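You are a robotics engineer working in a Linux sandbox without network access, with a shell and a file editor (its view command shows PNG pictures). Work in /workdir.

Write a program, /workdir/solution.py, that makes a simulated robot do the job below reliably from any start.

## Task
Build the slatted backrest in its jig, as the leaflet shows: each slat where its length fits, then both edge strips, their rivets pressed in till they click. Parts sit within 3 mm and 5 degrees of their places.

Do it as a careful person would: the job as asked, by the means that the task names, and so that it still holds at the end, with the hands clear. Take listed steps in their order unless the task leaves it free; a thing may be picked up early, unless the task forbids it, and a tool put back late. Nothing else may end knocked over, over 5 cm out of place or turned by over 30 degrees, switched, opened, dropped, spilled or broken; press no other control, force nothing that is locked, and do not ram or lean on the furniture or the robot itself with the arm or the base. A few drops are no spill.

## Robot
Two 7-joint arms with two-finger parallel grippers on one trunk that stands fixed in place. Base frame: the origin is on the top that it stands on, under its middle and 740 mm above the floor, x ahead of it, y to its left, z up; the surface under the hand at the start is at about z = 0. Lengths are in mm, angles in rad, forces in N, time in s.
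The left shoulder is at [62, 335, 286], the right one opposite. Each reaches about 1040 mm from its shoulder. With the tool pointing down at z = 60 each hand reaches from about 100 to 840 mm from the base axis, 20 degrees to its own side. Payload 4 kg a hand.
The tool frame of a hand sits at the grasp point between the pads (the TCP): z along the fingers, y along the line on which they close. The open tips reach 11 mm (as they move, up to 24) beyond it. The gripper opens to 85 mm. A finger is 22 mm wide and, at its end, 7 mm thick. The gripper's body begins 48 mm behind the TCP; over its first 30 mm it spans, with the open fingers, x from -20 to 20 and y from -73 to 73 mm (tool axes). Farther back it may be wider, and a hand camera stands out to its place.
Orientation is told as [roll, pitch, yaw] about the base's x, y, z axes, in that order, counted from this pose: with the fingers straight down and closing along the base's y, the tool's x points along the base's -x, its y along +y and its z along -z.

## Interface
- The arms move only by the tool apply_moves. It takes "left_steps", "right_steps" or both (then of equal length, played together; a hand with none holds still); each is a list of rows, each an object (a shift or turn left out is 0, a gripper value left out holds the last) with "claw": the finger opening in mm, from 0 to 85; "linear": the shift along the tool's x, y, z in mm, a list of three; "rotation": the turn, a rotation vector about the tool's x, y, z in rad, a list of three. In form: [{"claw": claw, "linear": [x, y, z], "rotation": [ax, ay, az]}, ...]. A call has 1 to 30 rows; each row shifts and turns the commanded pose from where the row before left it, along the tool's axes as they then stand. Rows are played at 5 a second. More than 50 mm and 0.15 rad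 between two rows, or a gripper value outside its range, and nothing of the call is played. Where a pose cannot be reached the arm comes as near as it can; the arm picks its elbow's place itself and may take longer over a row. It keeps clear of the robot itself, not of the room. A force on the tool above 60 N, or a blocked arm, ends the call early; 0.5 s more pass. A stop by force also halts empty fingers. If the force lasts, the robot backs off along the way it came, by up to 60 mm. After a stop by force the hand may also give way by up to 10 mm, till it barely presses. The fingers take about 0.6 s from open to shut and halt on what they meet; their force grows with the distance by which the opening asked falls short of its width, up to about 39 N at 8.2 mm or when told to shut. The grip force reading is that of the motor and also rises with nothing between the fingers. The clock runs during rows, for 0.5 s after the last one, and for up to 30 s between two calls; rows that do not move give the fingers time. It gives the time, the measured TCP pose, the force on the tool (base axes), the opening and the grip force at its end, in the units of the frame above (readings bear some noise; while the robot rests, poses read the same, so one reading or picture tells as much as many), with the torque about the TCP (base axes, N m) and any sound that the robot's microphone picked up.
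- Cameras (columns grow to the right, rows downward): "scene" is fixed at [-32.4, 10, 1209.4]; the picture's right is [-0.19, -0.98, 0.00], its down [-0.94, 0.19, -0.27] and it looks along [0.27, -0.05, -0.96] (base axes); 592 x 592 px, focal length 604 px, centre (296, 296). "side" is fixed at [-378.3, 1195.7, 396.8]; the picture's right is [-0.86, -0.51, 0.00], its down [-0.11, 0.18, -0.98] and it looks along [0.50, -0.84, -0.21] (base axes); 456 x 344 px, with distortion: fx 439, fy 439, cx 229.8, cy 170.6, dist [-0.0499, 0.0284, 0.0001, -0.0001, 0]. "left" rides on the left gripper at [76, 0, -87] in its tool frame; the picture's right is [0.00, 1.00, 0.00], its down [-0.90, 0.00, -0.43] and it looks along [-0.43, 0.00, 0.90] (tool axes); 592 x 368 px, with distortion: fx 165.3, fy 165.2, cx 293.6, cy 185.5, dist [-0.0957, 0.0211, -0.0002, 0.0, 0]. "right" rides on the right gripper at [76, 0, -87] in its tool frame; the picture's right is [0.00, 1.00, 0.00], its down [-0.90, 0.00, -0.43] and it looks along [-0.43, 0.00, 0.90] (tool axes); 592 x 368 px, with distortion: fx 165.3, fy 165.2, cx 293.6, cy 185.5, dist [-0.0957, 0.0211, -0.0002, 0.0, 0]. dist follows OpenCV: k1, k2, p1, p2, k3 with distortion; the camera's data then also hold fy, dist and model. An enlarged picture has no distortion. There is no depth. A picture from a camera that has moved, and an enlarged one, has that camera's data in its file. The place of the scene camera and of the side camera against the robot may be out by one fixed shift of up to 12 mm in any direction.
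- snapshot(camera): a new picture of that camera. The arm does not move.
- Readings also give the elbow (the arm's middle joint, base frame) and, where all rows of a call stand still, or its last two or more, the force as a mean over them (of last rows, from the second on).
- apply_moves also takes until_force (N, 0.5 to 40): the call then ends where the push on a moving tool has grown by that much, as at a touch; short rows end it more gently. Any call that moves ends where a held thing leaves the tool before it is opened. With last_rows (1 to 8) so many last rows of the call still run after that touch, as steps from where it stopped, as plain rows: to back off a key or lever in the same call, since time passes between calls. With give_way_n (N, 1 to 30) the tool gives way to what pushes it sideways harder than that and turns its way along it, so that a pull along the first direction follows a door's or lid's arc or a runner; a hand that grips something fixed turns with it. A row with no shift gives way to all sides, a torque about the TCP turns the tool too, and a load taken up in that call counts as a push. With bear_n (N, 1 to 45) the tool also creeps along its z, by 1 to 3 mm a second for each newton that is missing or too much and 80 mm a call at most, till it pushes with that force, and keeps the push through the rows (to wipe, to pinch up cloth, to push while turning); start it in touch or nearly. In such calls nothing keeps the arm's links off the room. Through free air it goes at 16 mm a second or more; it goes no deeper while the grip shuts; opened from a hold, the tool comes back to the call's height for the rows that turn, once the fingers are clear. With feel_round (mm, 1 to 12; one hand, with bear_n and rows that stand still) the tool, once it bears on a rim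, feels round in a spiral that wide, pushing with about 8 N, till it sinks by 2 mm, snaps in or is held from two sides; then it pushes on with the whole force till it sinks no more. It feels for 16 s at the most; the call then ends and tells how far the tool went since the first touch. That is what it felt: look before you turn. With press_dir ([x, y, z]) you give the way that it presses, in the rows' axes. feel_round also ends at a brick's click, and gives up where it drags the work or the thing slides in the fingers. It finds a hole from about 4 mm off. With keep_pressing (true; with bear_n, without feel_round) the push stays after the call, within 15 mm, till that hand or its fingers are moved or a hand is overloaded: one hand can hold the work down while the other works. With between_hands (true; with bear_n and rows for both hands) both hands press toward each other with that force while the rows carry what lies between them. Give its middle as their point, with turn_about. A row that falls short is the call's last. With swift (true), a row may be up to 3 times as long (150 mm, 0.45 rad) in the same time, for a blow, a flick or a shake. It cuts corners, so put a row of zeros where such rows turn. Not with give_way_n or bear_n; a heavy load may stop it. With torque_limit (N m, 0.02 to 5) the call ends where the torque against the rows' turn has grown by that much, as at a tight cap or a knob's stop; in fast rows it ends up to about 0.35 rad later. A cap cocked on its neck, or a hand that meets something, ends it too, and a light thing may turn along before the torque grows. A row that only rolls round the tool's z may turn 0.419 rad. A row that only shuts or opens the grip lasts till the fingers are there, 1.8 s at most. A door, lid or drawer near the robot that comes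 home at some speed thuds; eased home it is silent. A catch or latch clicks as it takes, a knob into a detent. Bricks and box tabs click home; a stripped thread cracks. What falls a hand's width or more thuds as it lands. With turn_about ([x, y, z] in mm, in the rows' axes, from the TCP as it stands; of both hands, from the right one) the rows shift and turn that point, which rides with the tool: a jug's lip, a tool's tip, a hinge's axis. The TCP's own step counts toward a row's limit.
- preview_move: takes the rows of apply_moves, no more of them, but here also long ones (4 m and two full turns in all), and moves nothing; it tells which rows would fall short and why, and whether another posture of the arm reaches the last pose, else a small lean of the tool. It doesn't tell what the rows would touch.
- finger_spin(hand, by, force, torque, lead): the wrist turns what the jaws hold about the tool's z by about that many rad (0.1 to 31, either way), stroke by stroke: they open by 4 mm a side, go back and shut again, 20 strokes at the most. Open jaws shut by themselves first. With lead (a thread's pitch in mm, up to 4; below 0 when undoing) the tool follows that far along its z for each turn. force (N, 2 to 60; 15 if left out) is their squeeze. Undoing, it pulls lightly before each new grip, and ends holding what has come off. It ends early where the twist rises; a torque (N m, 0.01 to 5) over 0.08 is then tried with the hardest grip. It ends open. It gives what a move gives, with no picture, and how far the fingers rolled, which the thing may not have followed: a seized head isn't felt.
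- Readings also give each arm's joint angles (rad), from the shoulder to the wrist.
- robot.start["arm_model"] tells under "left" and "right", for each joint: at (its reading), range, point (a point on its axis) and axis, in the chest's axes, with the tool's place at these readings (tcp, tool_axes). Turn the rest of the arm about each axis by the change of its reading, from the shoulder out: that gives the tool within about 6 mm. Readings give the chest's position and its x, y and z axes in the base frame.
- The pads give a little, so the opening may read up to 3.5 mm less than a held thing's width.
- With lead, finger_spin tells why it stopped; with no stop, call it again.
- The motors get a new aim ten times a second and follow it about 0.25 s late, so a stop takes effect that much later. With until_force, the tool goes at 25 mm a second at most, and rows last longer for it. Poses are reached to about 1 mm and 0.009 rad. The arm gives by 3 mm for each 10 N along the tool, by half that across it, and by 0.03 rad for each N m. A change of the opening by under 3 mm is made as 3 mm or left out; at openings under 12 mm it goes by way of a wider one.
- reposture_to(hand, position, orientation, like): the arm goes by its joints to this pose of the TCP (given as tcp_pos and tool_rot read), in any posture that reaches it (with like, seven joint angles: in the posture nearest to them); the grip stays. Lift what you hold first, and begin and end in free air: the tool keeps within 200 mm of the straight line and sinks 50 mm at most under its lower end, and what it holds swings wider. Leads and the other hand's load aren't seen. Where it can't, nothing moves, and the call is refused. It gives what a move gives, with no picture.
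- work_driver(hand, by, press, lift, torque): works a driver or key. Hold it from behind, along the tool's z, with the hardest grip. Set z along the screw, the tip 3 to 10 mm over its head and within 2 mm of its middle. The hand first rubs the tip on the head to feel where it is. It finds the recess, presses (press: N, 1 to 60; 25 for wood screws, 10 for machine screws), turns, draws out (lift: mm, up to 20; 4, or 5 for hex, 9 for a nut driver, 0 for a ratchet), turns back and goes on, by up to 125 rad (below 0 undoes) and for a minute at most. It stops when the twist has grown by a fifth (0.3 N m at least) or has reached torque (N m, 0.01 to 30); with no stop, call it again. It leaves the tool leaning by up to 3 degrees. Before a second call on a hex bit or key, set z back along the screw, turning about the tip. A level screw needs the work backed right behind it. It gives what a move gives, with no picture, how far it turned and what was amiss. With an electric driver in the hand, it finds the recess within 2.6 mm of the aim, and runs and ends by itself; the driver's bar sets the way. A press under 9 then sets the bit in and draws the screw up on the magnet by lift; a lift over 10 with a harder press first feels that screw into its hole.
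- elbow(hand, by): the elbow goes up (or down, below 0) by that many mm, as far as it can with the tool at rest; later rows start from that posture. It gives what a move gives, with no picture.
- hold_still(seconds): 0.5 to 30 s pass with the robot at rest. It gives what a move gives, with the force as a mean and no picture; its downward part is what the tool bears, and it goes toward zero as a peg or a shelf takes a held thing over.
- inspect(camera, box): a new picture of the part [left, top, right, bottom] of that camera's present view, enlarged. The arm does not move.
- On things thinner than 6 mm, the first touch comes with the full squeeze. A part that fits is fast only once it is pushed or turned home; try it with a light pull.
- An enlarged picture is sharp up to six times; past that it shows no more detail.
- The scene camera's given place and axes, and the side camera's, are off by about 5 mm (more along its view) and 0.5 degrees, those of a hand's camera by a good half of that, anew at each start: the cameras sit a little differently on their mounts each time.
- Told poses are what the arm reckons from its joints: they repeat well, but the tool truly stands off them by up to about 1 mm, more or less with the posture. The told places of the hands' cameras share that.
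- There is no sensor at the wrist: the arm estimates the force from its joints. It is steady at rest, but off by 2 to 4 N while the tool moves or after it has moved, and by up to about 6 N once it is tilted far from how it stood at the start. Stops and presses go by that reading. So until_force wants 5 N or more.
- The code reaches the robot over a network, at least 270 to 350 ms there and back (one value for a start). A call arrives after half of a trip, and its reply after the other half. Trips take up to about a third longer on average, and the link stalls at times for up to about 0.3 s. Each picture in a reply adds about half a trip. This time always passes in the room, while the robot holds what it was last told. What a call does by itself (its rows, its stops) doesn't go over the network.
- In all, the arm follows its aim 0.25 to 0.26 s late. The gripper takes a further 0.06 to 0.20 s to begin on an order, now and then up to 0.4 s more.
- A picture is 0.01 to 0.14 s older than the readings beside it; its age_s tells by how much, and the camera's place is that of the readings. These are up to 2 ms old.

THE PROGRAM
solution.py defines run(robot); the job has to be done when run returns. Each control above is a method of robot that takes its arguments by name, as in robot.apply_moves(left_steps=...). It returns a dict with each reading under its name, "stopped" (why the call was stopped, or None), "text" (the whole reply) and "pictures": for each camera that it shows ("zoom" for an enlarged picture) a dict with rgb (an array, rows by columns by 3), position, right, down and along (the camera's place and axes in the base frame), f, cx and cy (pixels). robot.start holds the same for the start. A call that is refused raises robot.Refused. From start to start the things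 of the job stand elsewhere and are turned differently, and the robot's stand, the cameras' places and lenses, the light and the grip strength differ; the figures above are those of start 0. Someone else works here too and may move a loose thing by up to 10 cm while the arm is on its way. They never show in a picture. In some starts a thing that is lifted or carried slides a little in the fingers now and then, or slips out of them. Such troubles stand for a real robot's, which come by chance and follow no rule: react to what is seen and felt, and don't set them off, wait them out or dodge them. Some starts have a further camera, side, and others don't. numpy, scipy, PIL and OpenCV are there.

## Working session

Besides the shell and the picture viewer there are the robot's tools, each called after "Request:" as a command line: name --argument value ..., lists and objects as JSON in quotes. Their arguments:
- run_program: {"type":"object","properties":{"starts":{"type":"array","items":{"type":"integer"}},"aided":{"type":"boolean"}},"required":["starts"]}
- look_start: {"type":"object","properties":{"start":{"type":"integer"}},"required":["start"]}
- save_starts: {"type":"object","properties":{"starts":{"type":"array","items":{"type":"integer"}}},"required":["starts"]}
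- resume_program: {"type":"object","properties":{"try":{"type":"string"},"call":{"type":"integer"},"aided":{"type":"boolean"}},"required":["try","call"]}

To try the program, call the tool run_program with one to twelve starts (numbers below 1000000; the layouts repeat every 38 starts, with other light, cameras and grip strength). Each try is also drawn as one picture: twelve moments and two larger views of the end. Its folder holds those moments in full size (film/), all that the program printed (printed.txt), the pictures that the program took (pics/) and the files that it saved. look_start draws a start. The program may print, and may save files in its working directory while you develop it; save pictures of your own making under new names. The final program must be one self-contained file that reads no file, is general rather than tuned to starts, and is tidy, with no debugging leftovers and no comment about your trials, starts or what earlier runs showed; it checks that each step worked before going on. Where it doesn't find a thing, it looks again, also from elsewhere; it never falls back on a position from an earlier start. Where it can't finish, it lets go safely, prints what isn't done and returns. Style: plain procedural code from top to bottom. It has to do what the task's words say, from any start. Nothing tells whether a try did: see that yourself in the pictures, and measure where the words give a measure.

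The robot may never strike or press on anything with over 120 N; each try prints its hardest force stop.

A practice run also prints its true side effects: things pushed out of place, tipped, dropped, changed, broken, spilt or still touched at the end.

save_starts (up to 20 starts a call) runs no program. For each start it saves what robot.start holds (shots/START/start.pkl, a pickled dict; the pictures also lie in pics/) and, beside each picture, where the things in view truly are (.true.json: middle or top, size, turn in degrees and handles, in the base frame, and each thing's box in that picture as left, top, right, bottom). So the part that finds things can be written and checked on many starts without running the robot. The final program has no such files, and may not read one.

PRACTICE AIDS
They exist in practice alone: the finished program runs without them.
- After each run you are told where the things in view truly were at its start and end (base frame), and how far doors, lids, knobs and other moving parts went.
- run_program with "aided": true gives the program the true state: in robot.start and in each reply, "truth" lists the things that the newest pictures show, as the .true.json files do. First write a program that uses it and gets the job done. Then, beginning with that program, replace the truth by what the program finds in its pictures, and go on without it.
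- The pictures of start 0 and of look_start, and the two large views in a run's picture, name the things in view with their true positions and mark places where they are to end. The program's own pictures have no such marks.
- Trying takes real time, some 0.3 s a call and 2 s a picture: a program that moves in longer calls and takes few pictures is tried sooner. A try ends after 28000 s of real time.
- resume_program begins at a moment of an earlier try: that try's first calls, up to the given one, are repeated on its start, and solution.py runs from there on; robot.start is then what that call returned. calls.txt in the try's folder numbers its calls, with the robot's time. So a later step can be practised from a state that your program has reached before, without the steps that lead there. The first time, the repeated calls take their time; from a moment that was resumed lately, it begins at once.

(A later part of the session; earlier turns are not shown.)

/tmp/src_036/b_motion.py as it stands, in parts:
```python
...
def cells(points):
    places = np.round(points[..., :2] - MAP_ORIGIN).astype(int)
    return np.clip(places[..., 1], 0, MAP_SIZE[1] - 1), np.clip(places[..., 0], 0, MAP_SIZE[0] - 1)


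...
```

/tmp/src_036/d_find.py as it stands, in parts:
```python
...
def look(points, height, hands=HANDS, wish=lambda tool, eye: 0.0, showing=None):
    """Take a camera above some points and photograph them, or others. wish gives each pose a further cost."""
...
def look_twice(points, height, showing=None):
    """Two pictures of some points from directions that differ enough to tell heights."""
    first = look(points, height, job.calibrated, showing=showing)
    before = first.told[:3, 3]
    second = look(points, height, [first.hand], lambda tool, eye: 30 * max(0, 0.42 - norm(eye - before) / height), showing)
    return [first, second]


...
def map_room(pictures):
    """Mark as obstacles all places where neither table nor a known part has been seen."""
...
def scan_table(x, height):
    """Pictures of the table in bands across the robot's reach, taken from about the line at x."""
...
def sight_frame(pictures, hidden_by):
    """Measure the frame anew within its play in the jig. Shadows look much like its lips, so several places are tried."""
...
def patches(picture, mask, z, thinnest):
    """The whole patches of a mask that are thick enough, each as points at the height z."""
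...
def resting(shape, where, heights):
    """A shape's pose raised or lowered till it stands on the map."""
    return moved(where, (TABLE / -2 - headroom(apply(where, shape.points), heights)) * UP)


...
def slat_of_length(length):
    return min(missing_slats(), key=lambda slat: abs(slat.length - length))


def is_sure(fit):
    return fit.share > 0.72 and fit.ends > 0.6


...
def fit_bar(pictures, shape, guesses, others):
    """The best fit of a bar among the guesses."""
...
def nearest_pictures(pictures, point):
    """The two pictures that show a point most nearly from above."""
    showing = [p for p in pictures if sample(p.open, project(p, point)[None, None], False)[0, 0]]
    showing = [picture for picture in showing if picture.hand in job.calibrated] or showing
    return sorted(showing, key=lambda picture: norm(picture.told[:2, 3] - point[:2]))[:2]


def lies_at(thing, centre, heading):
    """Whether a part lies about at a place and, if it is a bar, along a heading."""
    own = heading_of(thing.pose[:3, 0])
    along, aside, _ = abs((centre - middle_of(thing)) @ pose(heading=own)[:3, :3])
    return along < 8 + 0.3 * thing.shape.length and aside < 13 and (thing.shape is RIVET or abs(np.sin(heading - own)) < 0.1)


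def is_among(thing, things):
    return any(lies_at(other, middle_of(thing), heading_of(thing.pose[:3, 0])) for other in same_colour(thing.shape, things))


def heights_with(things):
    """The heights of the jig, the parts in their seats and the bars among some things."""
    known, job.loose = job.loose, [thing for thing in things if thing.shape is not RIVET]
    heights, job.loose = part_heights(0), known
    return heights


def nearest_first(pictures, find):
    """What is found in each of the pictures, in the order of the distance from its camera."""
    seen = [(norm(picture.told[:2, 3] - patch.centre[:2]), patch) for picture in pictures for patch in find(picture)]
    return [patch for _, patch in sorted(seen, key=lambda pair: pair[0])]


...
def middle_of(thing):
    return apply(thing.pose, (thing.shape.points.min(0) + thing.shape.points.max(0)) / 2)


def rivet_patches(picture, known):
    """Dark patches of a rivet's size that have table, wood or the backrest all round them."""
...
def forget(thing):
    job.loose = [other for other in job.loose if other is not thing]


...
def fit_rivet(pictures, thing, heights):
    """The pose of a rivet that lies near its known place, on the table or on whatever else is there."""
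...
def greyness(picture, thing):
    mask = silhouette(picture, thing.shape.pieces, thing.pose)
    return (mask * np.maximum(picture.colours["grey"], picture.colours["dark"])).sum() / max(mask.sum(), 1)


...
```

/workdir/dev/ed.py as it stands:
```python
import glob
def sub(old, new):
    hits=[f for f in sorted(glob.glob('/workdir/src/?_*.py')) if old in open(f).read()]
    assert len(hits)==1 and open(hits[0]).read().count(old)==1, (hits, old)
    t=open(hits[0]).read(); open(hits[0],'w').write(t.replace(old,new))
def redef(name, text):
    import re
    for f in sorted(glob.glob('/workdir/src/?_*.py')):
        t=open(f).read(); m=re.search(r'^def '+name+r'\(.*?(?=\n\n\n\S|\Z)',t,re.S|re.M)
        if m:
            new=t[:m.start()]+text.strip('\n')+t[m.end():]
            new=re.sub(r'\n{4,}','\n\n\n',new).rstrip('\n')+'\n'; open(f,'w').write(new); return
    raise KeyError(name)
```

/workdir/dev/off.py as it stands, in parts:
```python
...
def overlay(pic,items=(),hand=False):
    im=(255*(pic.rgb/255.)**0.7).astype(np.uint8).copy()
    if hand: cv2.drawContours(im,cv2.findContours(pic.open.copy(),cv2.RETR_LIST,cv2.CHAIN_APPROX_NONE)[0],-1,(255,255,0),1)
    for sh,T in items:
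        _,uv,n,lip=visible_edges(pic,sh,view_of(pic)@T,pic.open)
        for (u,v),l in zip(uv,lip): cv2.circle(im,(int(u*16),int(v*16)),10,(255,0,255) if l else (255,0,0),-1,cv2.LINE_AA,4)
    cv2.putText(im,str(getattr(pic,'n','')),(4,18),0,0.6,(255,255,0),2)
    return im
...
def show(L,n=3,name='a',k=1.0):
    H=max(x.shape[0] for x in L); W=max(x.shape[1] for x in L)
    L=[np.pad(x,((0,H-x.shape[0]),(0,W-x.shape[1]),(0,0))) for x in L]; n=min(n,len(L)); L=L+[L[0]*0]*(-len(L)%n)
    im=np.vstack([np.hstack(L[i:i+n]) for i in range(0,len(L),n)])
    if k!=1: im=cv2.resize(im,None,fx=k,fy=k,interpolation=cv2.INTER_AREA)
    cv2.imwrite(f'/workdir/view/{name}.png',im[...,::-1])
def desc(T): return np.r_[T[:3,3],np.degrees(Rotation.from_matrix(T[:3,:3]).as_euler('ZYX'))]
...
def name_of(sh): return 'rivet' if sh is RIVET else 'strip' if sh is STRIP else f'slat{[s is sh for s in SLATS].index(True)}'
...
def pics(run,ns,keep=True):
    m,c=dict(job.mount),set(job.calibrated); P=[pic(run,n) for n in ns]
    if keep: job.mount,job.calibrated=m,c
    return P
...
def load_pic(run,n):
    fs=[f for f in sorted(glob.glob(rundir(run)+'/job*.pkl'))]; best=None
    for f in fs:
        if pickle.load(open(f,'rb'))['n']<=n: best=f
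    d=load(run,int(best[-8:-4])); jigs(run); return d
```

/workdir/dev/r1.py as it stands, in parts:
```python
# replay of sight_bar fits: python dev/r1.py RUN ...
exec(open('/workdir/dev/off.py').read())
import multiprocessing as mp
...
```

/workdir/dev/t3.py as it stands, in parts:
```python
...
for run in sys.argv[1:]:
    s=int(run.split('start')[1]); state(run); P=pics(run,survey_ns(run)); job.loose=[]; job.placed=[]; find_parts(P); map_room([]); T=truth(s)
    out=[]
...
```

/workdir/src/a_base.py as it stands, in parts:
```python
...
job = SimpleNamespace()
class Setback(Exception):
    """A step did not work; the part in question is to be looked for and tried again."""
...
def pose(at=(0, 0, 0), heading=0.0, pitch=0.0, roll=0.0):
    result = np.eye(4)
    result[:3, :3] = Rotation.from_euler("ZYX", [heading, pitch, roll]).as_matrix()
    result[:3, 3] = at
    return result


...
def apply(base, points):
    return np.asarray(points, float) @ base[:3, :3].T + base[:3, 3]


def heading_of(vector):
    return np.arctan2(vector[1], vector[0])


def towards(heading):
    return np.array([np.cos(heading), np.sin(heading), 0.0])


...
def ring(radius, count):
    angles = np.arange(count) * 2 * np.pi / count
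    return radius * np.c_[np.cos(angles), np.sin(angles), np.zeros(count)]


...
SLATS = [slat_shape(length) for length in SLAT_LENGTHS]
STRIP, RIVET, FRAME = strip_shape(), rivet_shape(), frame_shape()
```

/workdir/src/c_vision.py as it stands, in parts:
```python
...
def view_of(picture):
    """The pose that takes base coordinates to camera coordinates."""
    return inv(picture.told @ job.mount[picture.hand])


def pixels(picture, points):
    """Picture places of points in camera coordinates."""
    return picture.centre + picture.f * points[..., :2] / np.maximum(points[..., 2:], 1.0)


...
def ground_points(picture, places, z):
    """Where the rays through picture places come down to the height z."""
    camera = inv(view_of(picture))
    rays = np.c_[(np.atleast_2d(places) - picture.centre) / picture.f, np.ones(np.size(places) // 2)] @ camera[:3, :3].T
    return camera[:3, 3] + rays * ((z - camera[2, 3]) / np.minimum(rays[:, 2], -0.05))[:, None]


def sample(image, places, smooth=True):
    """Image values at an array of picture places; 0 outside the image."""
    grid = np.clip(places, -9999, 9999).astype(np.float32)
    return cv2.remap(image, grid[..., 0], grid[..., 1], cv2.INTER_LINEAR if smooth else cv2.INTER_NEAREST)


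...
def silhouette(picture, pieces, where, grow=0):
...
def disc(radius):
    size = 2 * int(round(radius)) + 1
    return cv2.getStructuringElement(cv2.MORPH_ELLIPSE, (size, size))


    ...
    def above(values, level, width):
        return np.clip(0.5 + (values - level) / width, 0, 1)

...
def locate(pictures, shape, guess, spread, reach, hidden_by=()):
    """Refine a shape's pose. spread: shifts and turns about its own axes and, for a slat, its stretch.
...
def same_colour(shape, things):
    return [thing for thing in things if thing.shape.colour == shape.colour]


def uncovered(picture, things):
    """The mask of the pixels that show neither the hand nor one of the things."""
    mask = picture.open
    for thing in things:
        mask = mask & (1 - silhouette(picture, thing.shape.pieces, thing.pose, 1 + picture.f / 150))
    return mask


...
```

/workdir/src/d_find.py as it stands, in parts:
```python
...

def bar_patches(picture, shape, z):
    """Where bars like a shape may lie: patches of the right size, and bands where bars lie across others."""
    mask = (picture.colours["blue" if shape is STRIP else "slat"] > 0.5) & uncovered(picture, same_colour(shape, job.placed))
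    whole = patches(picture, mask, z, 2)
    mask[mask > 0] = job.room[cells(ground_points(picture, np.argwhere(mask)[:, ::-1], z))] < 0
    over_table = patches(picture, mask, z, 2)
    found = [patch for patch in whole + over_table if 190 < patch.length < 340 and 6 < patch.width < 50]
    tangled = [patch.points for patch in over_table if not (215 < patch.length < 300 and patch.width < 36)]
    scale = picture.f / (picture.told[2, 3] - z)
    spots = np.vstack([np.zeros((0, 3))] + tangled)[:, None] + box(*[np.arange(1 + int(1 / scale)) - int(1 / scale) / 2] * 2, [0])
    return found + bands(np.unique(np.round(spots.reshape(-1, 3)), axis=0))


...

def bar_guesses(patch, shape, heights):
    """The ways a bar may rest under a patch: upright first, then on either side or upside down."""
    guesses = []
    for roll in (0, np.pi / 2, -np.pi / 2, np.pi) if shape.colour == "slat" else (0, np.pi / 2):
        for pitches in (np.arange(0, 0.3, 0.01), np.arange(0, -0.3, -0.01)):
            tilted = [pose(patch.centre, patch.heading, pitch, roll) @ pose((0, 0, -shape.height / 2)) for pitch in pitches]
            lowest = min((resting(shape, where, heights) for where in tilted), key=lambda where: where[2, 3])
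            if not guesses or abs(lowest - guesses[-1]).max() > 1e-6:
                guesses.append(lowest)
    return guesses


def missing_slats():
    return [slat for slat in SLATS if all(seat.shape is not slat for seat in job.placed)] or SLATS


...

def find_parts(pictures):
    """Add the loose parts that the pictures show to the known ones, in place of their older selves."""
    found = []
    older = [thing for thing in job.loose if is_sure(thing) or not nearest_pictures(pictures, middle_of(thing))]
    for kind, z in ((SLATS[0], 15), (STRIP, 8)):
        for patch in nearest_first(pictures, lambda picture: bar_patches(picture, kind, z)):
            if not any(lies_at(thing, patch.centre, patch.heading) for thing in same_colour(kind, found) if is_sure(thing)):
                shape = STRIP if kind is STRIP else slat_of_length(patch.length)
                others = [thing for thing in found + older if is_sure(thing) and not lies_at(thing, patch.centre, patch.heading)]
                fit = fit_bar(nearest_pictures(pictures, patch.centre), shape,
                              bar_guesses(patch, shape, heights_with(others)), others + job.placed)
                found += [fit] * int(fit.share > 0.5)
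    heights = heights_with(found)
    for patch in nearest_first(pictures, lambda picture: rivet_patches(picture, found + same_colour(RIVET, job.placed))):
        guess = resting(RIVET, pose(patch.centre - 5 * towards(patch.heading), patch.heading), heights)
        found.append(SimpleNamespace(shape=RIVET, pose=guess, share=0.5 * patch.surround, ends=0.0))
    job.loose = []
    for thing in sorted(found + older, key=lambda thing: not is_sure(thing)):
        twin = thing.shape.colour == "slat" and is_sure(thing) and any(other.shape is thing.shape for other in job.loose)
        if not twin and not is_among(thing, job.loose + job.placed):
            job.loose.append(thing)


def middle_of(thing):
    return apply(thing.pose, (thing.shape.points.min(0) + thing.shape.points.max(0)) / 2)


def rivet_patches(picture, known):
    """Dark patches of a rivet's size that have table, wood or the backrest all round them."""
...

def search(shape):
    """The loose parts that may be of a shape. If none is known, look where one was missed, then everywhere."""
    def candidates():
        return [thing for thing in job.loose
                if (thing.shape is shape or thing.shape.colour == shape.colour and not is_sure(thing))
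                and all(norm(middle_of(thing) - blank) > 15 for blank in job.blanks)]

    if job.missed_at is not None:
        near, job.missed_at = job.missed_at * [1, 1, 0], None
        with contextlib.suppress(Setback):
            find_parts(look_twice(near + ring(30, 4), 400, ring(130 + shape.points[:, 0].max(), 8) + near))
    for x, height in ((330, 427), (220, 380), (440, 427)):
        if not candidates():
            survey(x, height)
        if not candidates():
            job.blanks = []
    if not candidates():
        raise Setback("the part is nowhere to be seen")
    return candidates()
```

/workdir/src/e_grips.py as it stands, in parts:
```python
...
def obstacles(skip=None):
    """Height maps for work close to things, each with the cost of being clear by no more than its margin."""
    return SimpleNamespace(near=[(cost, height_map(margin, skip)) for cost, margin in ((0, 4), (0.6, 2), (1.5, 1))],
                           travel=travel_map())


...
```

View /workdir/view/a.png

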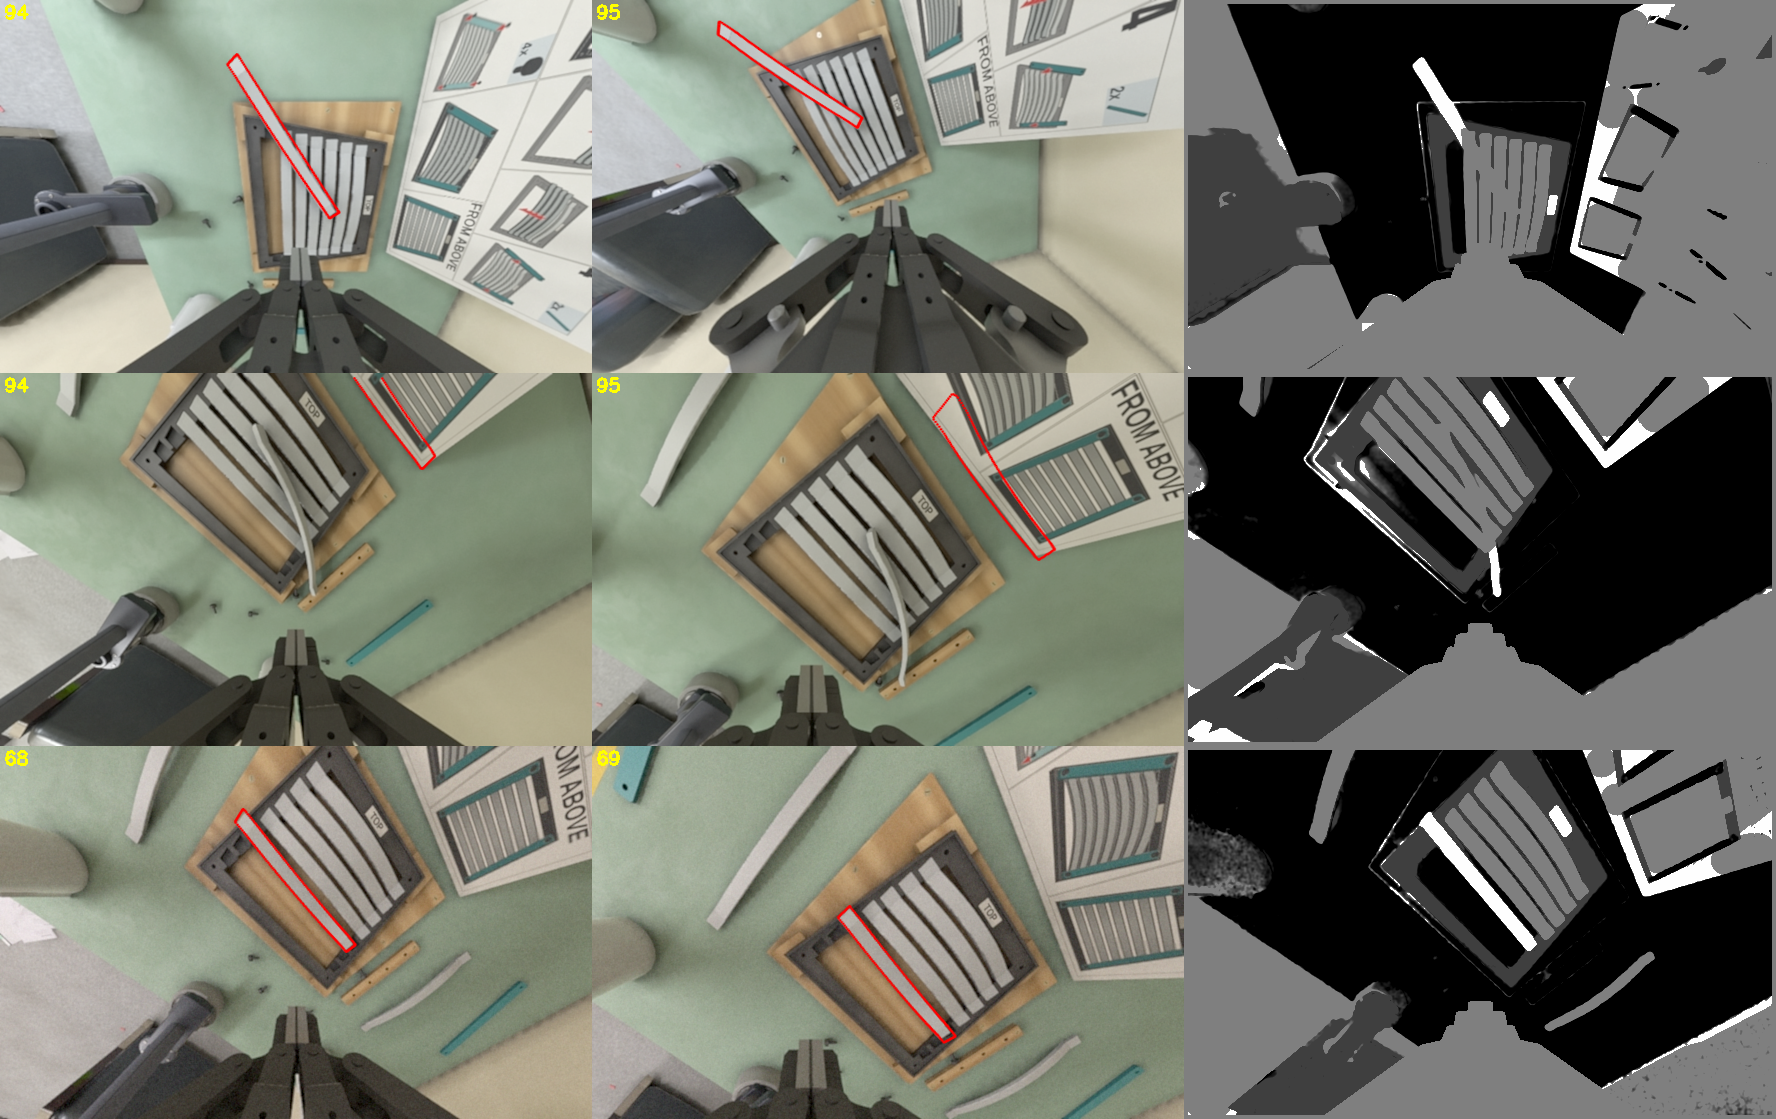

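```bash
cd /workdir; cat > /tmp/hunt.py <<'E'
def evidence(picture, shape, known):
    """Per pixel: 1 for a bar's colour that no known part explains, -1 for other colours, 0 where nothing is told."""
    scale = picture.f / picture.told[2, 3]
    own = picture.colours["blue" if shape is STRIP else "slat"]
    fresh = (own > 0.5) & picture.open
    for thing in same_colour(shape, known):
        fresh &= 1 - silhouette(picture, thing.shape.pieces, thing.pose, 0.6 + scale)
    fresh &= 1 - cv2.dilate(cv2.morphologyEx(fresh, cv2.MORPH_OPEN, disc(26 * scale)), disc(6 * scale))
    fresh[fresh > 0] = job.room[cells(ground_points(picture, np.argwhere(fresh)[:, ::-1], 20))] < 0
    other = np.clip(1 - 2 * own, 0, 1) * (1 - 0.5 * picture.colours["dark"])
    return (fresh - other * picture.open).astype(np.float32)


def covered(pictures, images, shape, poses):
    """For each pose of a bar, the sum of the images over its silhouettes; about 1 for a whole bar seen from above."""
    points, normals, total = shape.skin[:, :3], shape.skin[:, 3:], 0
    for picture, image in zip(pictures, images):
        views = view_of(picture) @ poses
        seen = points @ views[:, :3, :3].transpose(0, 2, 1) + views[:, None, :3, 3]
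        facing = -(points * normals).sum(1) - np.einsum("ni,nij->nj", views[:, :3, 3], views[:, :3, :3]) @ normals.T
        areas = np.maximum(facing, 0) / np.maximum(norm(seen, axis=2), 50) ** 3 * (picture.told[2, 3] - 20) ** 2
        total += (sample(image, pixels(picture, seen)) * areas).mean(1)
    return 2.7 * total / len(pictures)


def hunt(pictures, images, shape, heights, seed=0):
    rng = np.random.default_rng(seed)
    seeds = np.vstack([ground_points(p, np.argwhere(image > 0)[:, ::-1], rng.uniform(5, 70, (image > 0).sum())) for p, image in zip(pictures, images)])
    def poses(rows):
        result = np.tile(np.eye(4), (len(rows), 1, 1))
        result[:, :3, :3], result[:, :3, 3] = Rotation.from_euler("ZYX", rows[:, 3:]).as_matrix(), rows[:, :3]
        return result @ pose((0, 0, -0.6 * shape.height))
    def judge(rows):
        where = poses(rows)
        points = shape.skin[:, :3] @ where[:, :3, :3].transpose(0, 2, 1) + where[:, None, :3, 3]
        gap = (points[..., 2] - heights[cells(points)]).min(1)
        return covered(pictures, images, shape, where) - REST * np.maximum(abs(gap) - 2, 0)
    found = []
    for roll in (0, np.pi / 2, np.pi, -np.pi / 2)[:2 if shape is STRIP else 4]:
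        rows = np.c_[rng.choice(seeds, N0), rng.uniform(0, np.pi, N0), rng.normal([0, roll], [0.1, 0.1], (N0, 2))]
        rows[:, :3] -= poses(rows)[:, :3, 0] * rng.uniform(-0.5, 0.5, (N0, 1)) * shape.length
        for size in np.geomspace(1, 0.03, NG):
            scores = judge(rows)
            best = rows[np.argsort(-scores)[:NE]]
            first, second, third = (rng.choice(best, NC) for _ in range(3))
            change = size * rng.normal(0, [6, 6, 6, 0.05, 0.05, 0.15], (NC, 6))
            near = norm((second - third)[:, :3], axis=1, keepdims=True) < 60
            rows = np.vstack([best, first + change + 0.6 * near * (second - third)])
            rows[:, 5] = np.clip(rows[:, 5], roll - 0.8, roll + 0.8)
        found.append((scores.max(), poses(best[:1])[0]))
    return sorted(found, key=lambda pair: -pair[0])
N0,NG,NE,NC,REST=8000,35,25,200,0.01
E
cat > /tmp/v9.py <<'E'
exec(open('/workdir/dev/off.py').read()); exec(open('/tmp/hunt.py').read())
import time
L=[]
for run,ns,k in (('033_start48',(94,95),6),('033_start54',(94,95),5),('033_start54',range(96,102),5),('033_start40',(68,69),4),('033_start40',(70,71),4),('033_start40',range(92,98),4)):
    load_pic(run,ns[0]); P=pics(run,ns); known=job.placed+[x for x in job.loose if is_sure(x) and x.shape is not SLATS[k] and norm(x.pose[:2,3]-[588,358])>20]
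    I=[evidence(p,SLATS[k],known) for p in P]; t=time.time(); R=hunt(P,I,SLATS[k],heights_with(known)); print(run,ns,round(time.time()-t,1))
    for s,T in R: print('  ',round(s,3),desc(T))
    Q=nearest_pictures(P,R[0][1][:3,3]); 
    L+=[overlay(p,[(SLATS[k],R[0][1])]) for p in Q[:1]]+[np.dstack([(127+127*I[[p.n for p in P].index(Q[0].n)]).astype(np.uint8)]*3)]
show(L,4,k=0.8)
E
python /tmp/v9.py
```

```text
033_start48 (94, 95) 2.6
   0.402 [306.88 104.65  37.47 125.3    3.74  -7.63]
   0.355 [ 316.1    96.72   60.57  126.11    3.36 -162.33]
   0.345 [296.98  81.48  47.96 117.13   0.71  44.16]
   0.332 [324.24 107.14  45.69 131.36   1.89 -44.16]
033_start54 (94, 95) 2.5
   0.27 [ 338.57 -107.44   43.41   64.31   -9.61   56.35]
   0.175 [ 383.64 -110.63   39.91   50.15   -4.7   -41.9 ]
   0.104 [ 686.41 -182.93   47.81  168.77  -16.48  -92.25]
   0.088 [ 712.27 -192.24   58.74  167.88  -22.26 -143.64]
033_start54 range(96, 102) 6.1
   0.114 [ 341.29 -101.91   38.02   65.17   -5.55   55.33]
   0.105 [ 339.56 -108.86   37.5    63.97   -8.89   45.84]
   0.093 [ 337.38 -112.06   63.05   64.93  -16.84  134.16]
   0.086 [ 372.56 -126.5    55.11   51.31   -7.05 -135.84]
033_start40 (68, 69) 2.5
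   0.966 [328.69   2.74  43.35  88.22   6.08  -7.4 ]
   0.867 [ 329.24   -1.68   41.04   88.32    2.23 -173.02]
   0.727 [339.08  -1.79  37.76  88.61   3.72 -44.16]
   0.663 [314.89  -1.37  51.03  88.41   8.77 135.84]
033_start40 (70, 71) 2.4
   0.944 [328.17  -1.12  30.23  88.5    1.99  -0.82]
   0.859 [ 328.58   -4.71   38.22   88.26   -1.87 -176.19]
   0.658 [340.53  -3.33  33.74  87.86   1.55 -44.16]
   0.641 [315.43  -2.8   31.6   87.7    1.    44.16]
033_start40 range(92, 98) 6.0
   0.213 [594.93 369.46  24.89  59.69  -0.49 179.76]
   0.199 [608.22 371.69   5.32  58.97   0.03 -54.41]
   0.196 [606.16 372.14   4.44  59.27  -0.05 -45.84]
   0.14 [581.54 375.2   22.82  62.17  -0.78 135.84]
```

View /workdir/view/a.png

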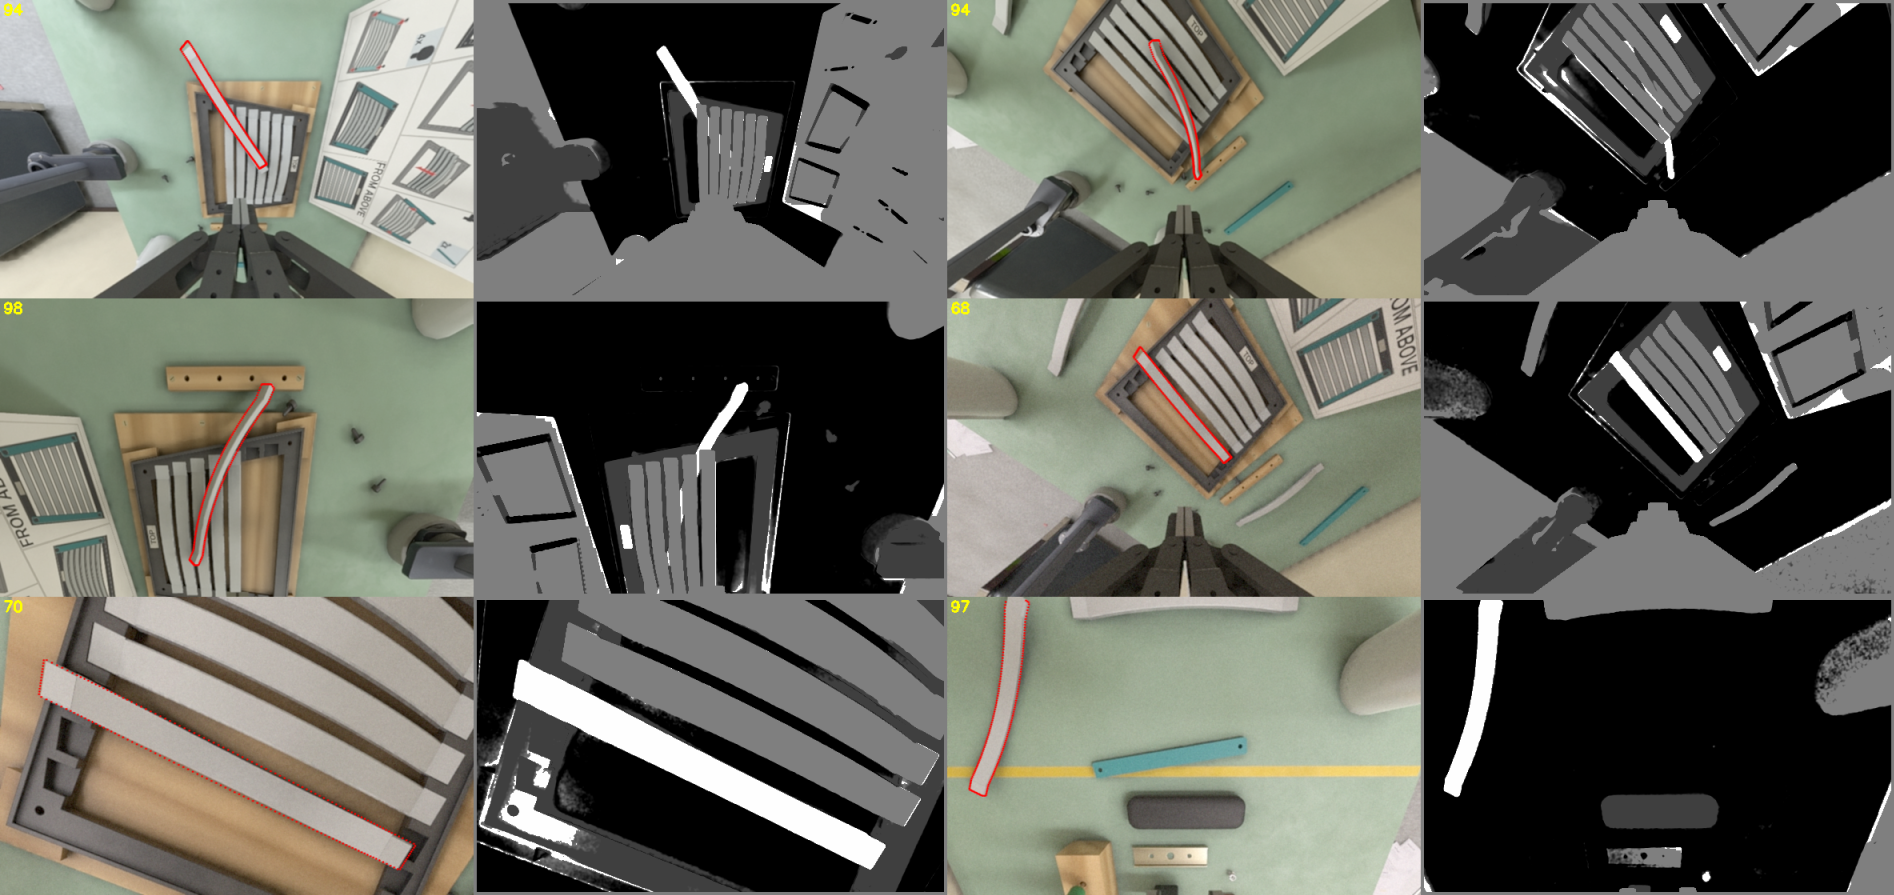

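```bash
cd /workdir; cat > /tmp/e6.py <<'E'
exec(open('/workdir/dev/ed.py').read())
redef('bands','')
redef('bar_guesses','')
redef('bar_patches','''
def over_table(picture, mask, z):
    """The part of a mask that does not lie on obstacles."""
    mask = mask.copy()
    mask[mask > 0] = job.room[cells(ground_points(picture, np.argwhere(mask)[:, ::-1], z))] < 0
    return mask


def bar_colour(picture, shape):
    return picture.colours["blue" if shape is STRIP else "slat"]


def bar_patches(picture, shape):
    """The patches that have the size and colour of a bar like a shape."""
    z = min(shape.height, 15)
    mask = (bar_colour(picture, shape) > 0.5) & uncovered(picture, same_colour(shape, job.placed))
    return [patch for some in (mask, over_table(picture, mask, z)) for patch in patches(picture, some, z, 2)
            if 190 < patch.length < 340 and 6 < patch.width < 50]
''')
sub('''def missing_slats():''','''def evidence(picture, shape, known):
    """Per pixel: 1 for a bar's colour that no known part explains, below 0 for other colours, else 0."""
    scale, own = picture.f / picture.told[2, 3], bar_colour(picture, shape)
    fresh = (own > 0.5) & picture.open
    for thing in same_colour(shape, known):
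        fresh &= 1 - silhouette(picture, thing.shape.pieces, thing.pose, 0.6 + scale)
    too_wide = cv2.dilate(cv2.morphologyEx(fresh, cv2.MORPH_OPEN, disc(26 * scale)), disc(6 * scale))
    other = np.clip(1 - 2 * own, 0, 1) * (1 - 0.5 * picture.colours["dark"]) * picture.open
    return (over_table(picture, fresh & (1 - too_wide), 20) - other).astype(np.float32)


def coverage(picture, image, shape, poses):
    """For each of a bar's poses, the sum of an image over its silhouette; ones give about 1 from above."""
    points, normals, views = shape.skin[:, :3], shape.skin[:, 3:], view_of(picture) @ poses
    seen = points @ views[:, :3, :3].transpose(0, 2, 1) + views[:, None, :3, 3]
    facing = -(points * normals).sum(1) - np.einsum("ni,nij->nj", views[:, :3, 3], views[:, :3, :3]) @ normals.T
    areas = np.maximum(facing, 0) / np.maximum(norm(seen, axis=2), 50)
    return 2.7 * (sample(image, pixels(picture, seen)) * areas).mean(1)


def hunt(pictures, shape, others):
    """Seek a bar that lies anyhow, even across others: breed poses till they cover the most evidence.

    Gives the best pose for each way up, best first, each with its score.
    """
    rng, heights = np.random.default_rng(0), np.maximum(heights_with(others), job.room)
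    images = [evidence(picture, shape, others + job.placed) for picture in pictures]
    seeds = np.vstack([ground_points(picture, np.argwhere(image > 0)[:, ::-1], rng.uniform(5, 70, (image > 0).sum()))
                       for picture, image in zip(pictures, images)] + [job.frame[:3, 3]])

    def poses(rows):
        result = np.tile(np.eye(4), (len(rows), 1, 1))
        result[:, :3, :3], result[:, :3, 3] = Rotation.from_euler("ZYX", rows[:, 3:]).as_matrix(), rows[:, :3]
        return result @ pose((0, 0, -0.6 * shape.height))

    def scores(where):
        points = shape.skin[:, :3] @ where[:, :3, :3].transpose(0, 2, 1) + where[:, None, :3, 3]
        halves = np.array_split(points[..., 2] - heights[cells(points)], 2, axis=1)
        unrest = sum(np.maximum(abs(half.min(1)) - 2.5, 0) for half in halves)
        return sum(coverage(*pair, shape, where) for pair in zip(pictures, images)) - np.minimum(0.015 * unrest, 0.6)

    found = []
    for roll in (0, np.pi / 2, np.pi, -np.pi / 2)[:2 if shape is STRIP else 4]:
        rows = np.c_[rng.choice(seeds, 8000), rng.uniform(0, np.pi, 8000), rng.normal([0, roll], 0.1, (8000, 2))]
        rows[:, :3] -= poses(rows)[:, :3, 0] * rng.uniform(-0.5, 0.5, (8000, 1)) * shape.length
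        for size in np.geomspace(1, 0.03, 40):
            best = rows[np.argsort(-scores(poses(rows)))[:25]]
            parents, first, second = (rng.choice(best, 200) for _ in range(3))
            alike = norm((first - second)[:, :3], axis=1, keepdims=True) < 60
            children = parents + 0.6 * alike * (first - second) + size * rng.normal(0, [6, 6, 6, 0.05, 0.05, 0.15], (200, 6))
            children[:, 5] = np.clip(children[:, 5], roll - 0.6, roll + 0.6)
            rows = np.vstack([best, children])
        where = poses(best[:1])
        found.append(SimpleNamespace(shape=shape, pose=where[0], score=scores(where)[0], share=0.5, ends=0.0))
    return sorted(found, key=lambda thing: -thing.score)


def missing_slats():''')
redef('find_parts','''
def find_parts(pictures):
    """Bring the list of loose parts up to date with some pictures."""
    unseen = [thing for thing in job.loose if not nearest_pictures(pictures, middle_of(thing))]
    known = [thing for thing in job.loose if thing.shape is not RIVET and is_sure(thing)]
    found, heights = [], heights_with([])
    for kind in (SLATS[0], STRIP):
        for patch in nearest_first(pictures, lambda picture: bar_patches(picture, kind)):
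            if not any(lies_at(thing, patch.centre, patch.heading) for thing in same_colour(kind, found) if is_sure(thing)):
                shape = STRIP if kind is STRIP else slat_of_length(patch.length)
                others = [thing for thing in found + known if is_sure(thing) and not lies_at(thing, patch.centre, patch.heading)]
                fit = fit_bar(nearest_pictures(pictures, patch.centre), shape,
                              [resting(shape, pose(patch.centre, patch.heading), heights)], others + job.placed)
                found += [fit] * int(fit.share > 0.5)
    for thing in known:
        showing = nearest_pictures(pictures, middle_of(thing))
        if showing and not is_among(thing, filter(is_sure, found)):
            found += [thing] * int(locate(showing, thing.shape, thing.pose, (1, 1, 1, 0.01, 0.01, 0.01), 2).share > 0.35)
    heights = heights_with(found)
    for patch in nearest_first(pictures, lambda picture: rivet_patches(picture, found + same_colour(RIVET, job.placed))):
        guess = resting(RIVET, pose(patch.centre - 5 * towards(patch.heading), patch.heading), heights)
        found.append(SimpleNamespace(shape=RIVET, pose=guess, share=0.5 * patch.surround, ends=0.0))
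    job.loose = []
    for thing in sorted(found + unseen, key=lambda thing: not is_sure(thing)):
        twin = thing.shape.colour == "slat" and is_sure(thing) and any(other.shape is thing.shape for other in job.loose)
        if not twin and not is_among(thing, job.loose + job.placed):
            job.loose.append(thing)
''')
redef('examine','''
def examine_rivet(thing, others):
    pictures = look_twice(middle_of(thing) + ring(22, 4), 190)
    fit = fit_rivet(pictures, thing, heights_with(others))
    return fit if fit.share > 0.7 and greyness(pictures[0], fit) > 0.45 else None


def is_measured(fit):
    """Whether a part's pose is known well enough to take it with a narrow opening."""
    return fit.share > 0.6 and fit.ends > 0.4


def examine_bar(thing, others):
    """Fit a bar to pictures from above and from both its sides. If its outline is not clear, a rough pose has to do."""
    points, across = apply(thing.pose, thing.shape.points), towards(heading_of(thing.pose[:3, 0]) + np.pi / 2)
    pictures = []
    for side in (0, 0.45, -0.45):
        pictures.append(look(points, 270, [pictures[0].hand] if pictures else job.calibrated,
                             lambda tool, eye: 12 * abs((eye - middle_of(thing)) @ across / 270 - side),
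                             (points[::8, None] + ring(35, 4)).reshape(-1, 3)))
    if norm((middle_of(thing) - job.frame[:3, 3])[:2]) < 150:
        sight_frame(pictures, job.placed + [thing])
    fit = fit_bar(pictures, thing.shape, [thing.pose], others + job.placed)
    if is_sure(fit):
        return fit
    rough = hunt(pictures, thing.shape, others)
    fit = max(fit, fit_bar(pictures, thing.shape, [guess.pose for guess in rough], others + job.placed), key=quality)
    return fit if is_measured(fit) else rough[0] if rough[0].score > 0.35 else None


def examine(thing):
    """Measure from close by how a part lies, and which slat it is."""
    forget(thing)
    fit = (examine_rivet if thing.shape is RIVET else examine_bar)(thing, list(filter(is_sure, job.loose)))
    if fit is None:
        job.missed_at = middle_of(thing)
        job.blanks.append(middle_of(thing))
        raise Setback("the part does not lie where it was seen")
    job.loose = [other for other in job.loose if not is_among(other, [fit])] + [fit]
    return fit
''')
redef('survey','')
redef('search','''
def search(shape):
    """The loose parts that may be of a shape. If none is known, look where one was missed, then everywhere."""
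    def candidates():
        return [thing for thing in job.loose
                if (thing.shape is shape or thing.shape.colour == shape.colour and not is_sure(thing))
                and (is_sure(thing) or all(norm(middle_of(thing) - blank) > 15 for blank in job.blanks))]

    def look_through(pictures):
        find_parts(pictures)
        if pictures and shape is not RIVET and not candidates():
            job.loose += [thing for thing in hunt(pictures, shape, job.loose)[:1] if thing.score > 0.25]

    if job.missed_at is not None:
        near, job.missed_at = job.missed_at * [1, 1, 0], None
        with contextlib.suppress(Setback):
            look_through(look_twice(near + ring(30, 4), 400, ring(130 + shape.points[:, 0].max(), 8) + near))
    for x, height in ((330, 427), (220, 380), (440, 427)):
        if not candidates():
            look_through(scan_table(x, height))
            map_room([])
        if not candidates():
            job.blanks = []
    if not candidates():
        raise Setback("the part is nowhere to be seen")
    return candidates()
''')
E
python /tmp/e6.py; cat dev/t3.py; cat > /tmp/v9.py <<'E'
exec(open('/workdir/dev/off.py').read())
import time
for run,ns,k in (('033_start48',(94,95),6),('033_start48',(96,97),6),('033_start48',range(108,114),6),('033_start54',(94,95),5),('033_start54',range(96,102),5),('033_start40',(68,69),4),('033_start40',(70,71),4),('033_start40',(82,83),4),('033_start40',(86,87),4),('033_start40',range(92,98),4)):
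    load_pic(run,ns[0]); P=pics(run,ns); known=[x for x in job.loose if is_sure(x) and x.shape is not SLATS[k] and norm(x.pose[:2,3]-[588,358])>20]
    t=time.time(); R=hunt(P,SLATS[k],known); print(run,ns,round(time.time()-t,1))
    for x in R[:3]: print('  ',round(x.score,3),desc(x.pose))
    f=fit_bar(P if len(P)<3 else nearest_pictures(P,R[0].pose[:3,3]),SLATS[k],[x.pose for x in R],known+job.placed); print('   fit',name_of(f.shape),desc(f.pose),round(f.share,2),round(f.ends,2))
E
python /tmp/v9.py
```

```text
exec(open('/workdir/dev/off.py').read())
L=[];M=[]
for run in sys.argv[1:]:
    s=int(run.split('start')[1]); state(run); P=pics(run,survey_ns(run)); job.loose=[]; job.placed=[]; find_parts(P); map_room([]); T=truth(s)
    out=[]
    for x in job.loose:
        c=middle_of(x); nm={'slat':'back slat','strip':'edge strip','dark':'push rivet'}[x.shape.colour]
        t=min((t for t in T if t['name']==nm),key=lambda t:norm(t['centre'][:2]-c[:2])); e=c-t['centre']
        if x.shape is RIVET: out.append(f'r{norm(e[:2]):.0f}' if norm(e[:2])<15 else f'GHOST{c[:2].round()}')
        else: out.append(f"{name_of(x.shape)[-1]}({norm(e[:2]):.0f},{e[2]:.1f} {x.share:.2f}/{x.ends:.2f}{' UP?' if x.pose[2,2]<0.9 else ''}{' LEN' if abs(max(t['size'])-x.shape.length)>4 else ''})")
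    print(run,' '.join(out))
    for t in T:
        if t['name']=='push rivet':
            p=nearest_pictures(P,np.array(t['centre']))[0]; u,v=project(p,np.array(t['centre'])).astype(int)
            mask=rivet_mask(p) if 'rivet_mask' in globals() else p.colours['dark']>0.5
            f=lambda im:cv2.resize(np.pad(im,((24,24),(24,24),(0,0)))[v:v+48,u:u+48],None,fx=3,fy=3,interpolation=cv2.INTER_NEAREST)
            L.append(np.vstack([f(p.rgb.astype(np.uint8)),f(np.where(mask[...,None]>0,np.uint8([255,0,255]),classes(p)//2))]))
    M.append(cv2.cvtColor(np.clip(np.maximum(height_map(0),0)[::4,::4]**0.5*12,0,255).astype(np.uint8).T[::-1,::-1],cv2.COLOR_GRAY2RGB))
show(L,12); show(M,3,'b')
033_start48 (94, 95) 3.2
   0.881 [301.69 111.93  21.35 126.39   9.28  -8.97]
   0.782 [ 313.14   98.44   55.26  125.61    4.14 -163.4 ]
   0.72 [279.18  99.69  26.78 116.84   9.75  55.62]
   fit slat6 [ 313.08   97.82   57.48  125.56    4.55 -165.78] 0.99 0.0
033_start48 (96, 97) 2.8
   0.927 [309.05 104.22  21.66 126.     8.92 -11.57]
   0.901 [ 315.6   100.8    54.73  126.56    4.26 -159.43]
   0.73 [320.31 110.47  31.32 129.68   7.59 -55.62]
   fit slat6 [ 312.13   98.96   54.7   125.24    4.13 -168.22] 0.92 0.0
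033_start48 range(108, 114) 6.6
   0.956 [ 313.45   98.53   55.77  125.67    3.22 -173.29]
   0.889 [304.69 109.96  22.56 125.28   8.53  -7.98]
   0.706 [ 326.21  106.1    52.39  129.94    2.78 -124.26]
   fit slat6 [ 311.11   99.09   57.73  124.49    4.81 -172.3 ] 0.93 0.0
033_start54 (94, 95) 2.9
   0.558 [ 338.34 -108.9    37.31   63.66   -6.67   55.62]
   0.453 [ 345.15 -104.59   30.03   64.28   -6.61   34.38]
   0.362 [ 388.04 -109.93   35.15   49.77   -6.43  -56.22]
   fit slat5 [ 339.83 -105.46   38.93   65.11   -7.26   62.97] 0.88 0.0
033_start54 range(96, 102) 6.9
   0.641 [ 341.2  -100.77   36.8    65.25   -7.62   57.33]
   0.559 [ 342.95 -107.35   31.53   63.93   -5.73   34.38]
   0.549 [ 342.02 -111.06   59.11   62.72  -15.05  145.62]
   fit slat6 [ 341.27 -102.08   35.29   64.86   -8.93   63.5 ] 0.96 0.0
033_start40 (68, 69) 2.9
   1.883 [ 329.39   -2.58   33.84   88.17    0.69 -172.93]
   1.852 [329.24  -2.91  19.78  88.28  -1.86  -8.57]
   1.237 [341.53  -6.95  29.51  89.4   -0.21 -55.62]
   fit slat4 [ 327.79   -4.79   38.67   88.36   -1.17 -179.09] 1.0 1.0
033_start40 (70, 71) 2.6
   1.851 [ 329.04   -2.54   34.26   88.11    0.93 -175.51]
   1.803 [328.73  -0.78  15.44  88.19  -3.98  -3.15]
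   1.099 [309.57 -51.03  31.27  84.22   4.46 124.38]
   fit slat4 [ 327.87   -4.22   39.17   88.33   -1.96 -179.84] 0.97 0.69
033_start40 (82, 83) 2.5
   1.857 [ 327.53   -2.91   38.02   88.75   -0.9  -179.56]
   1.617 [325.91   1.14  15.55  88.27  -3.41   8.58]
   1.263 [315.93  -1.04  22.12  88.62  -3.55  55.62]
   fit slat4 [ 328.13   -4.09   38.03   88.33   -1.51 -179.79] 0.82 0.97
033_start40 (86, 87) 2.7
   1.865 [377.06 329.32  27.72  -0.02   0.41 178.16]
   1.679 [378.28 327.54  -2.56  -0.19  -0.01  -5.71]
   1.352 [368.13 315.18   4.6  179.9    0.12  55.62]
   fit slat4 [376.62 329.27  27.3    0.05   0.   180.  ] 0.84 1.0
033_start40 range(92, 98) 6.7
   1.95 [595.58 369.33  23.6   59.63  -0.48 179.14]
   1.809 [609.02 371.98   4.46  58.99  -0.01 -55.62]
   1.711 [605.7  375.54   1.99  58.6   -0.14 -34.38]
   fit slat4 [598.65 372.11  27.3   59.83   0.   180.  ] 0.92 0.25
```

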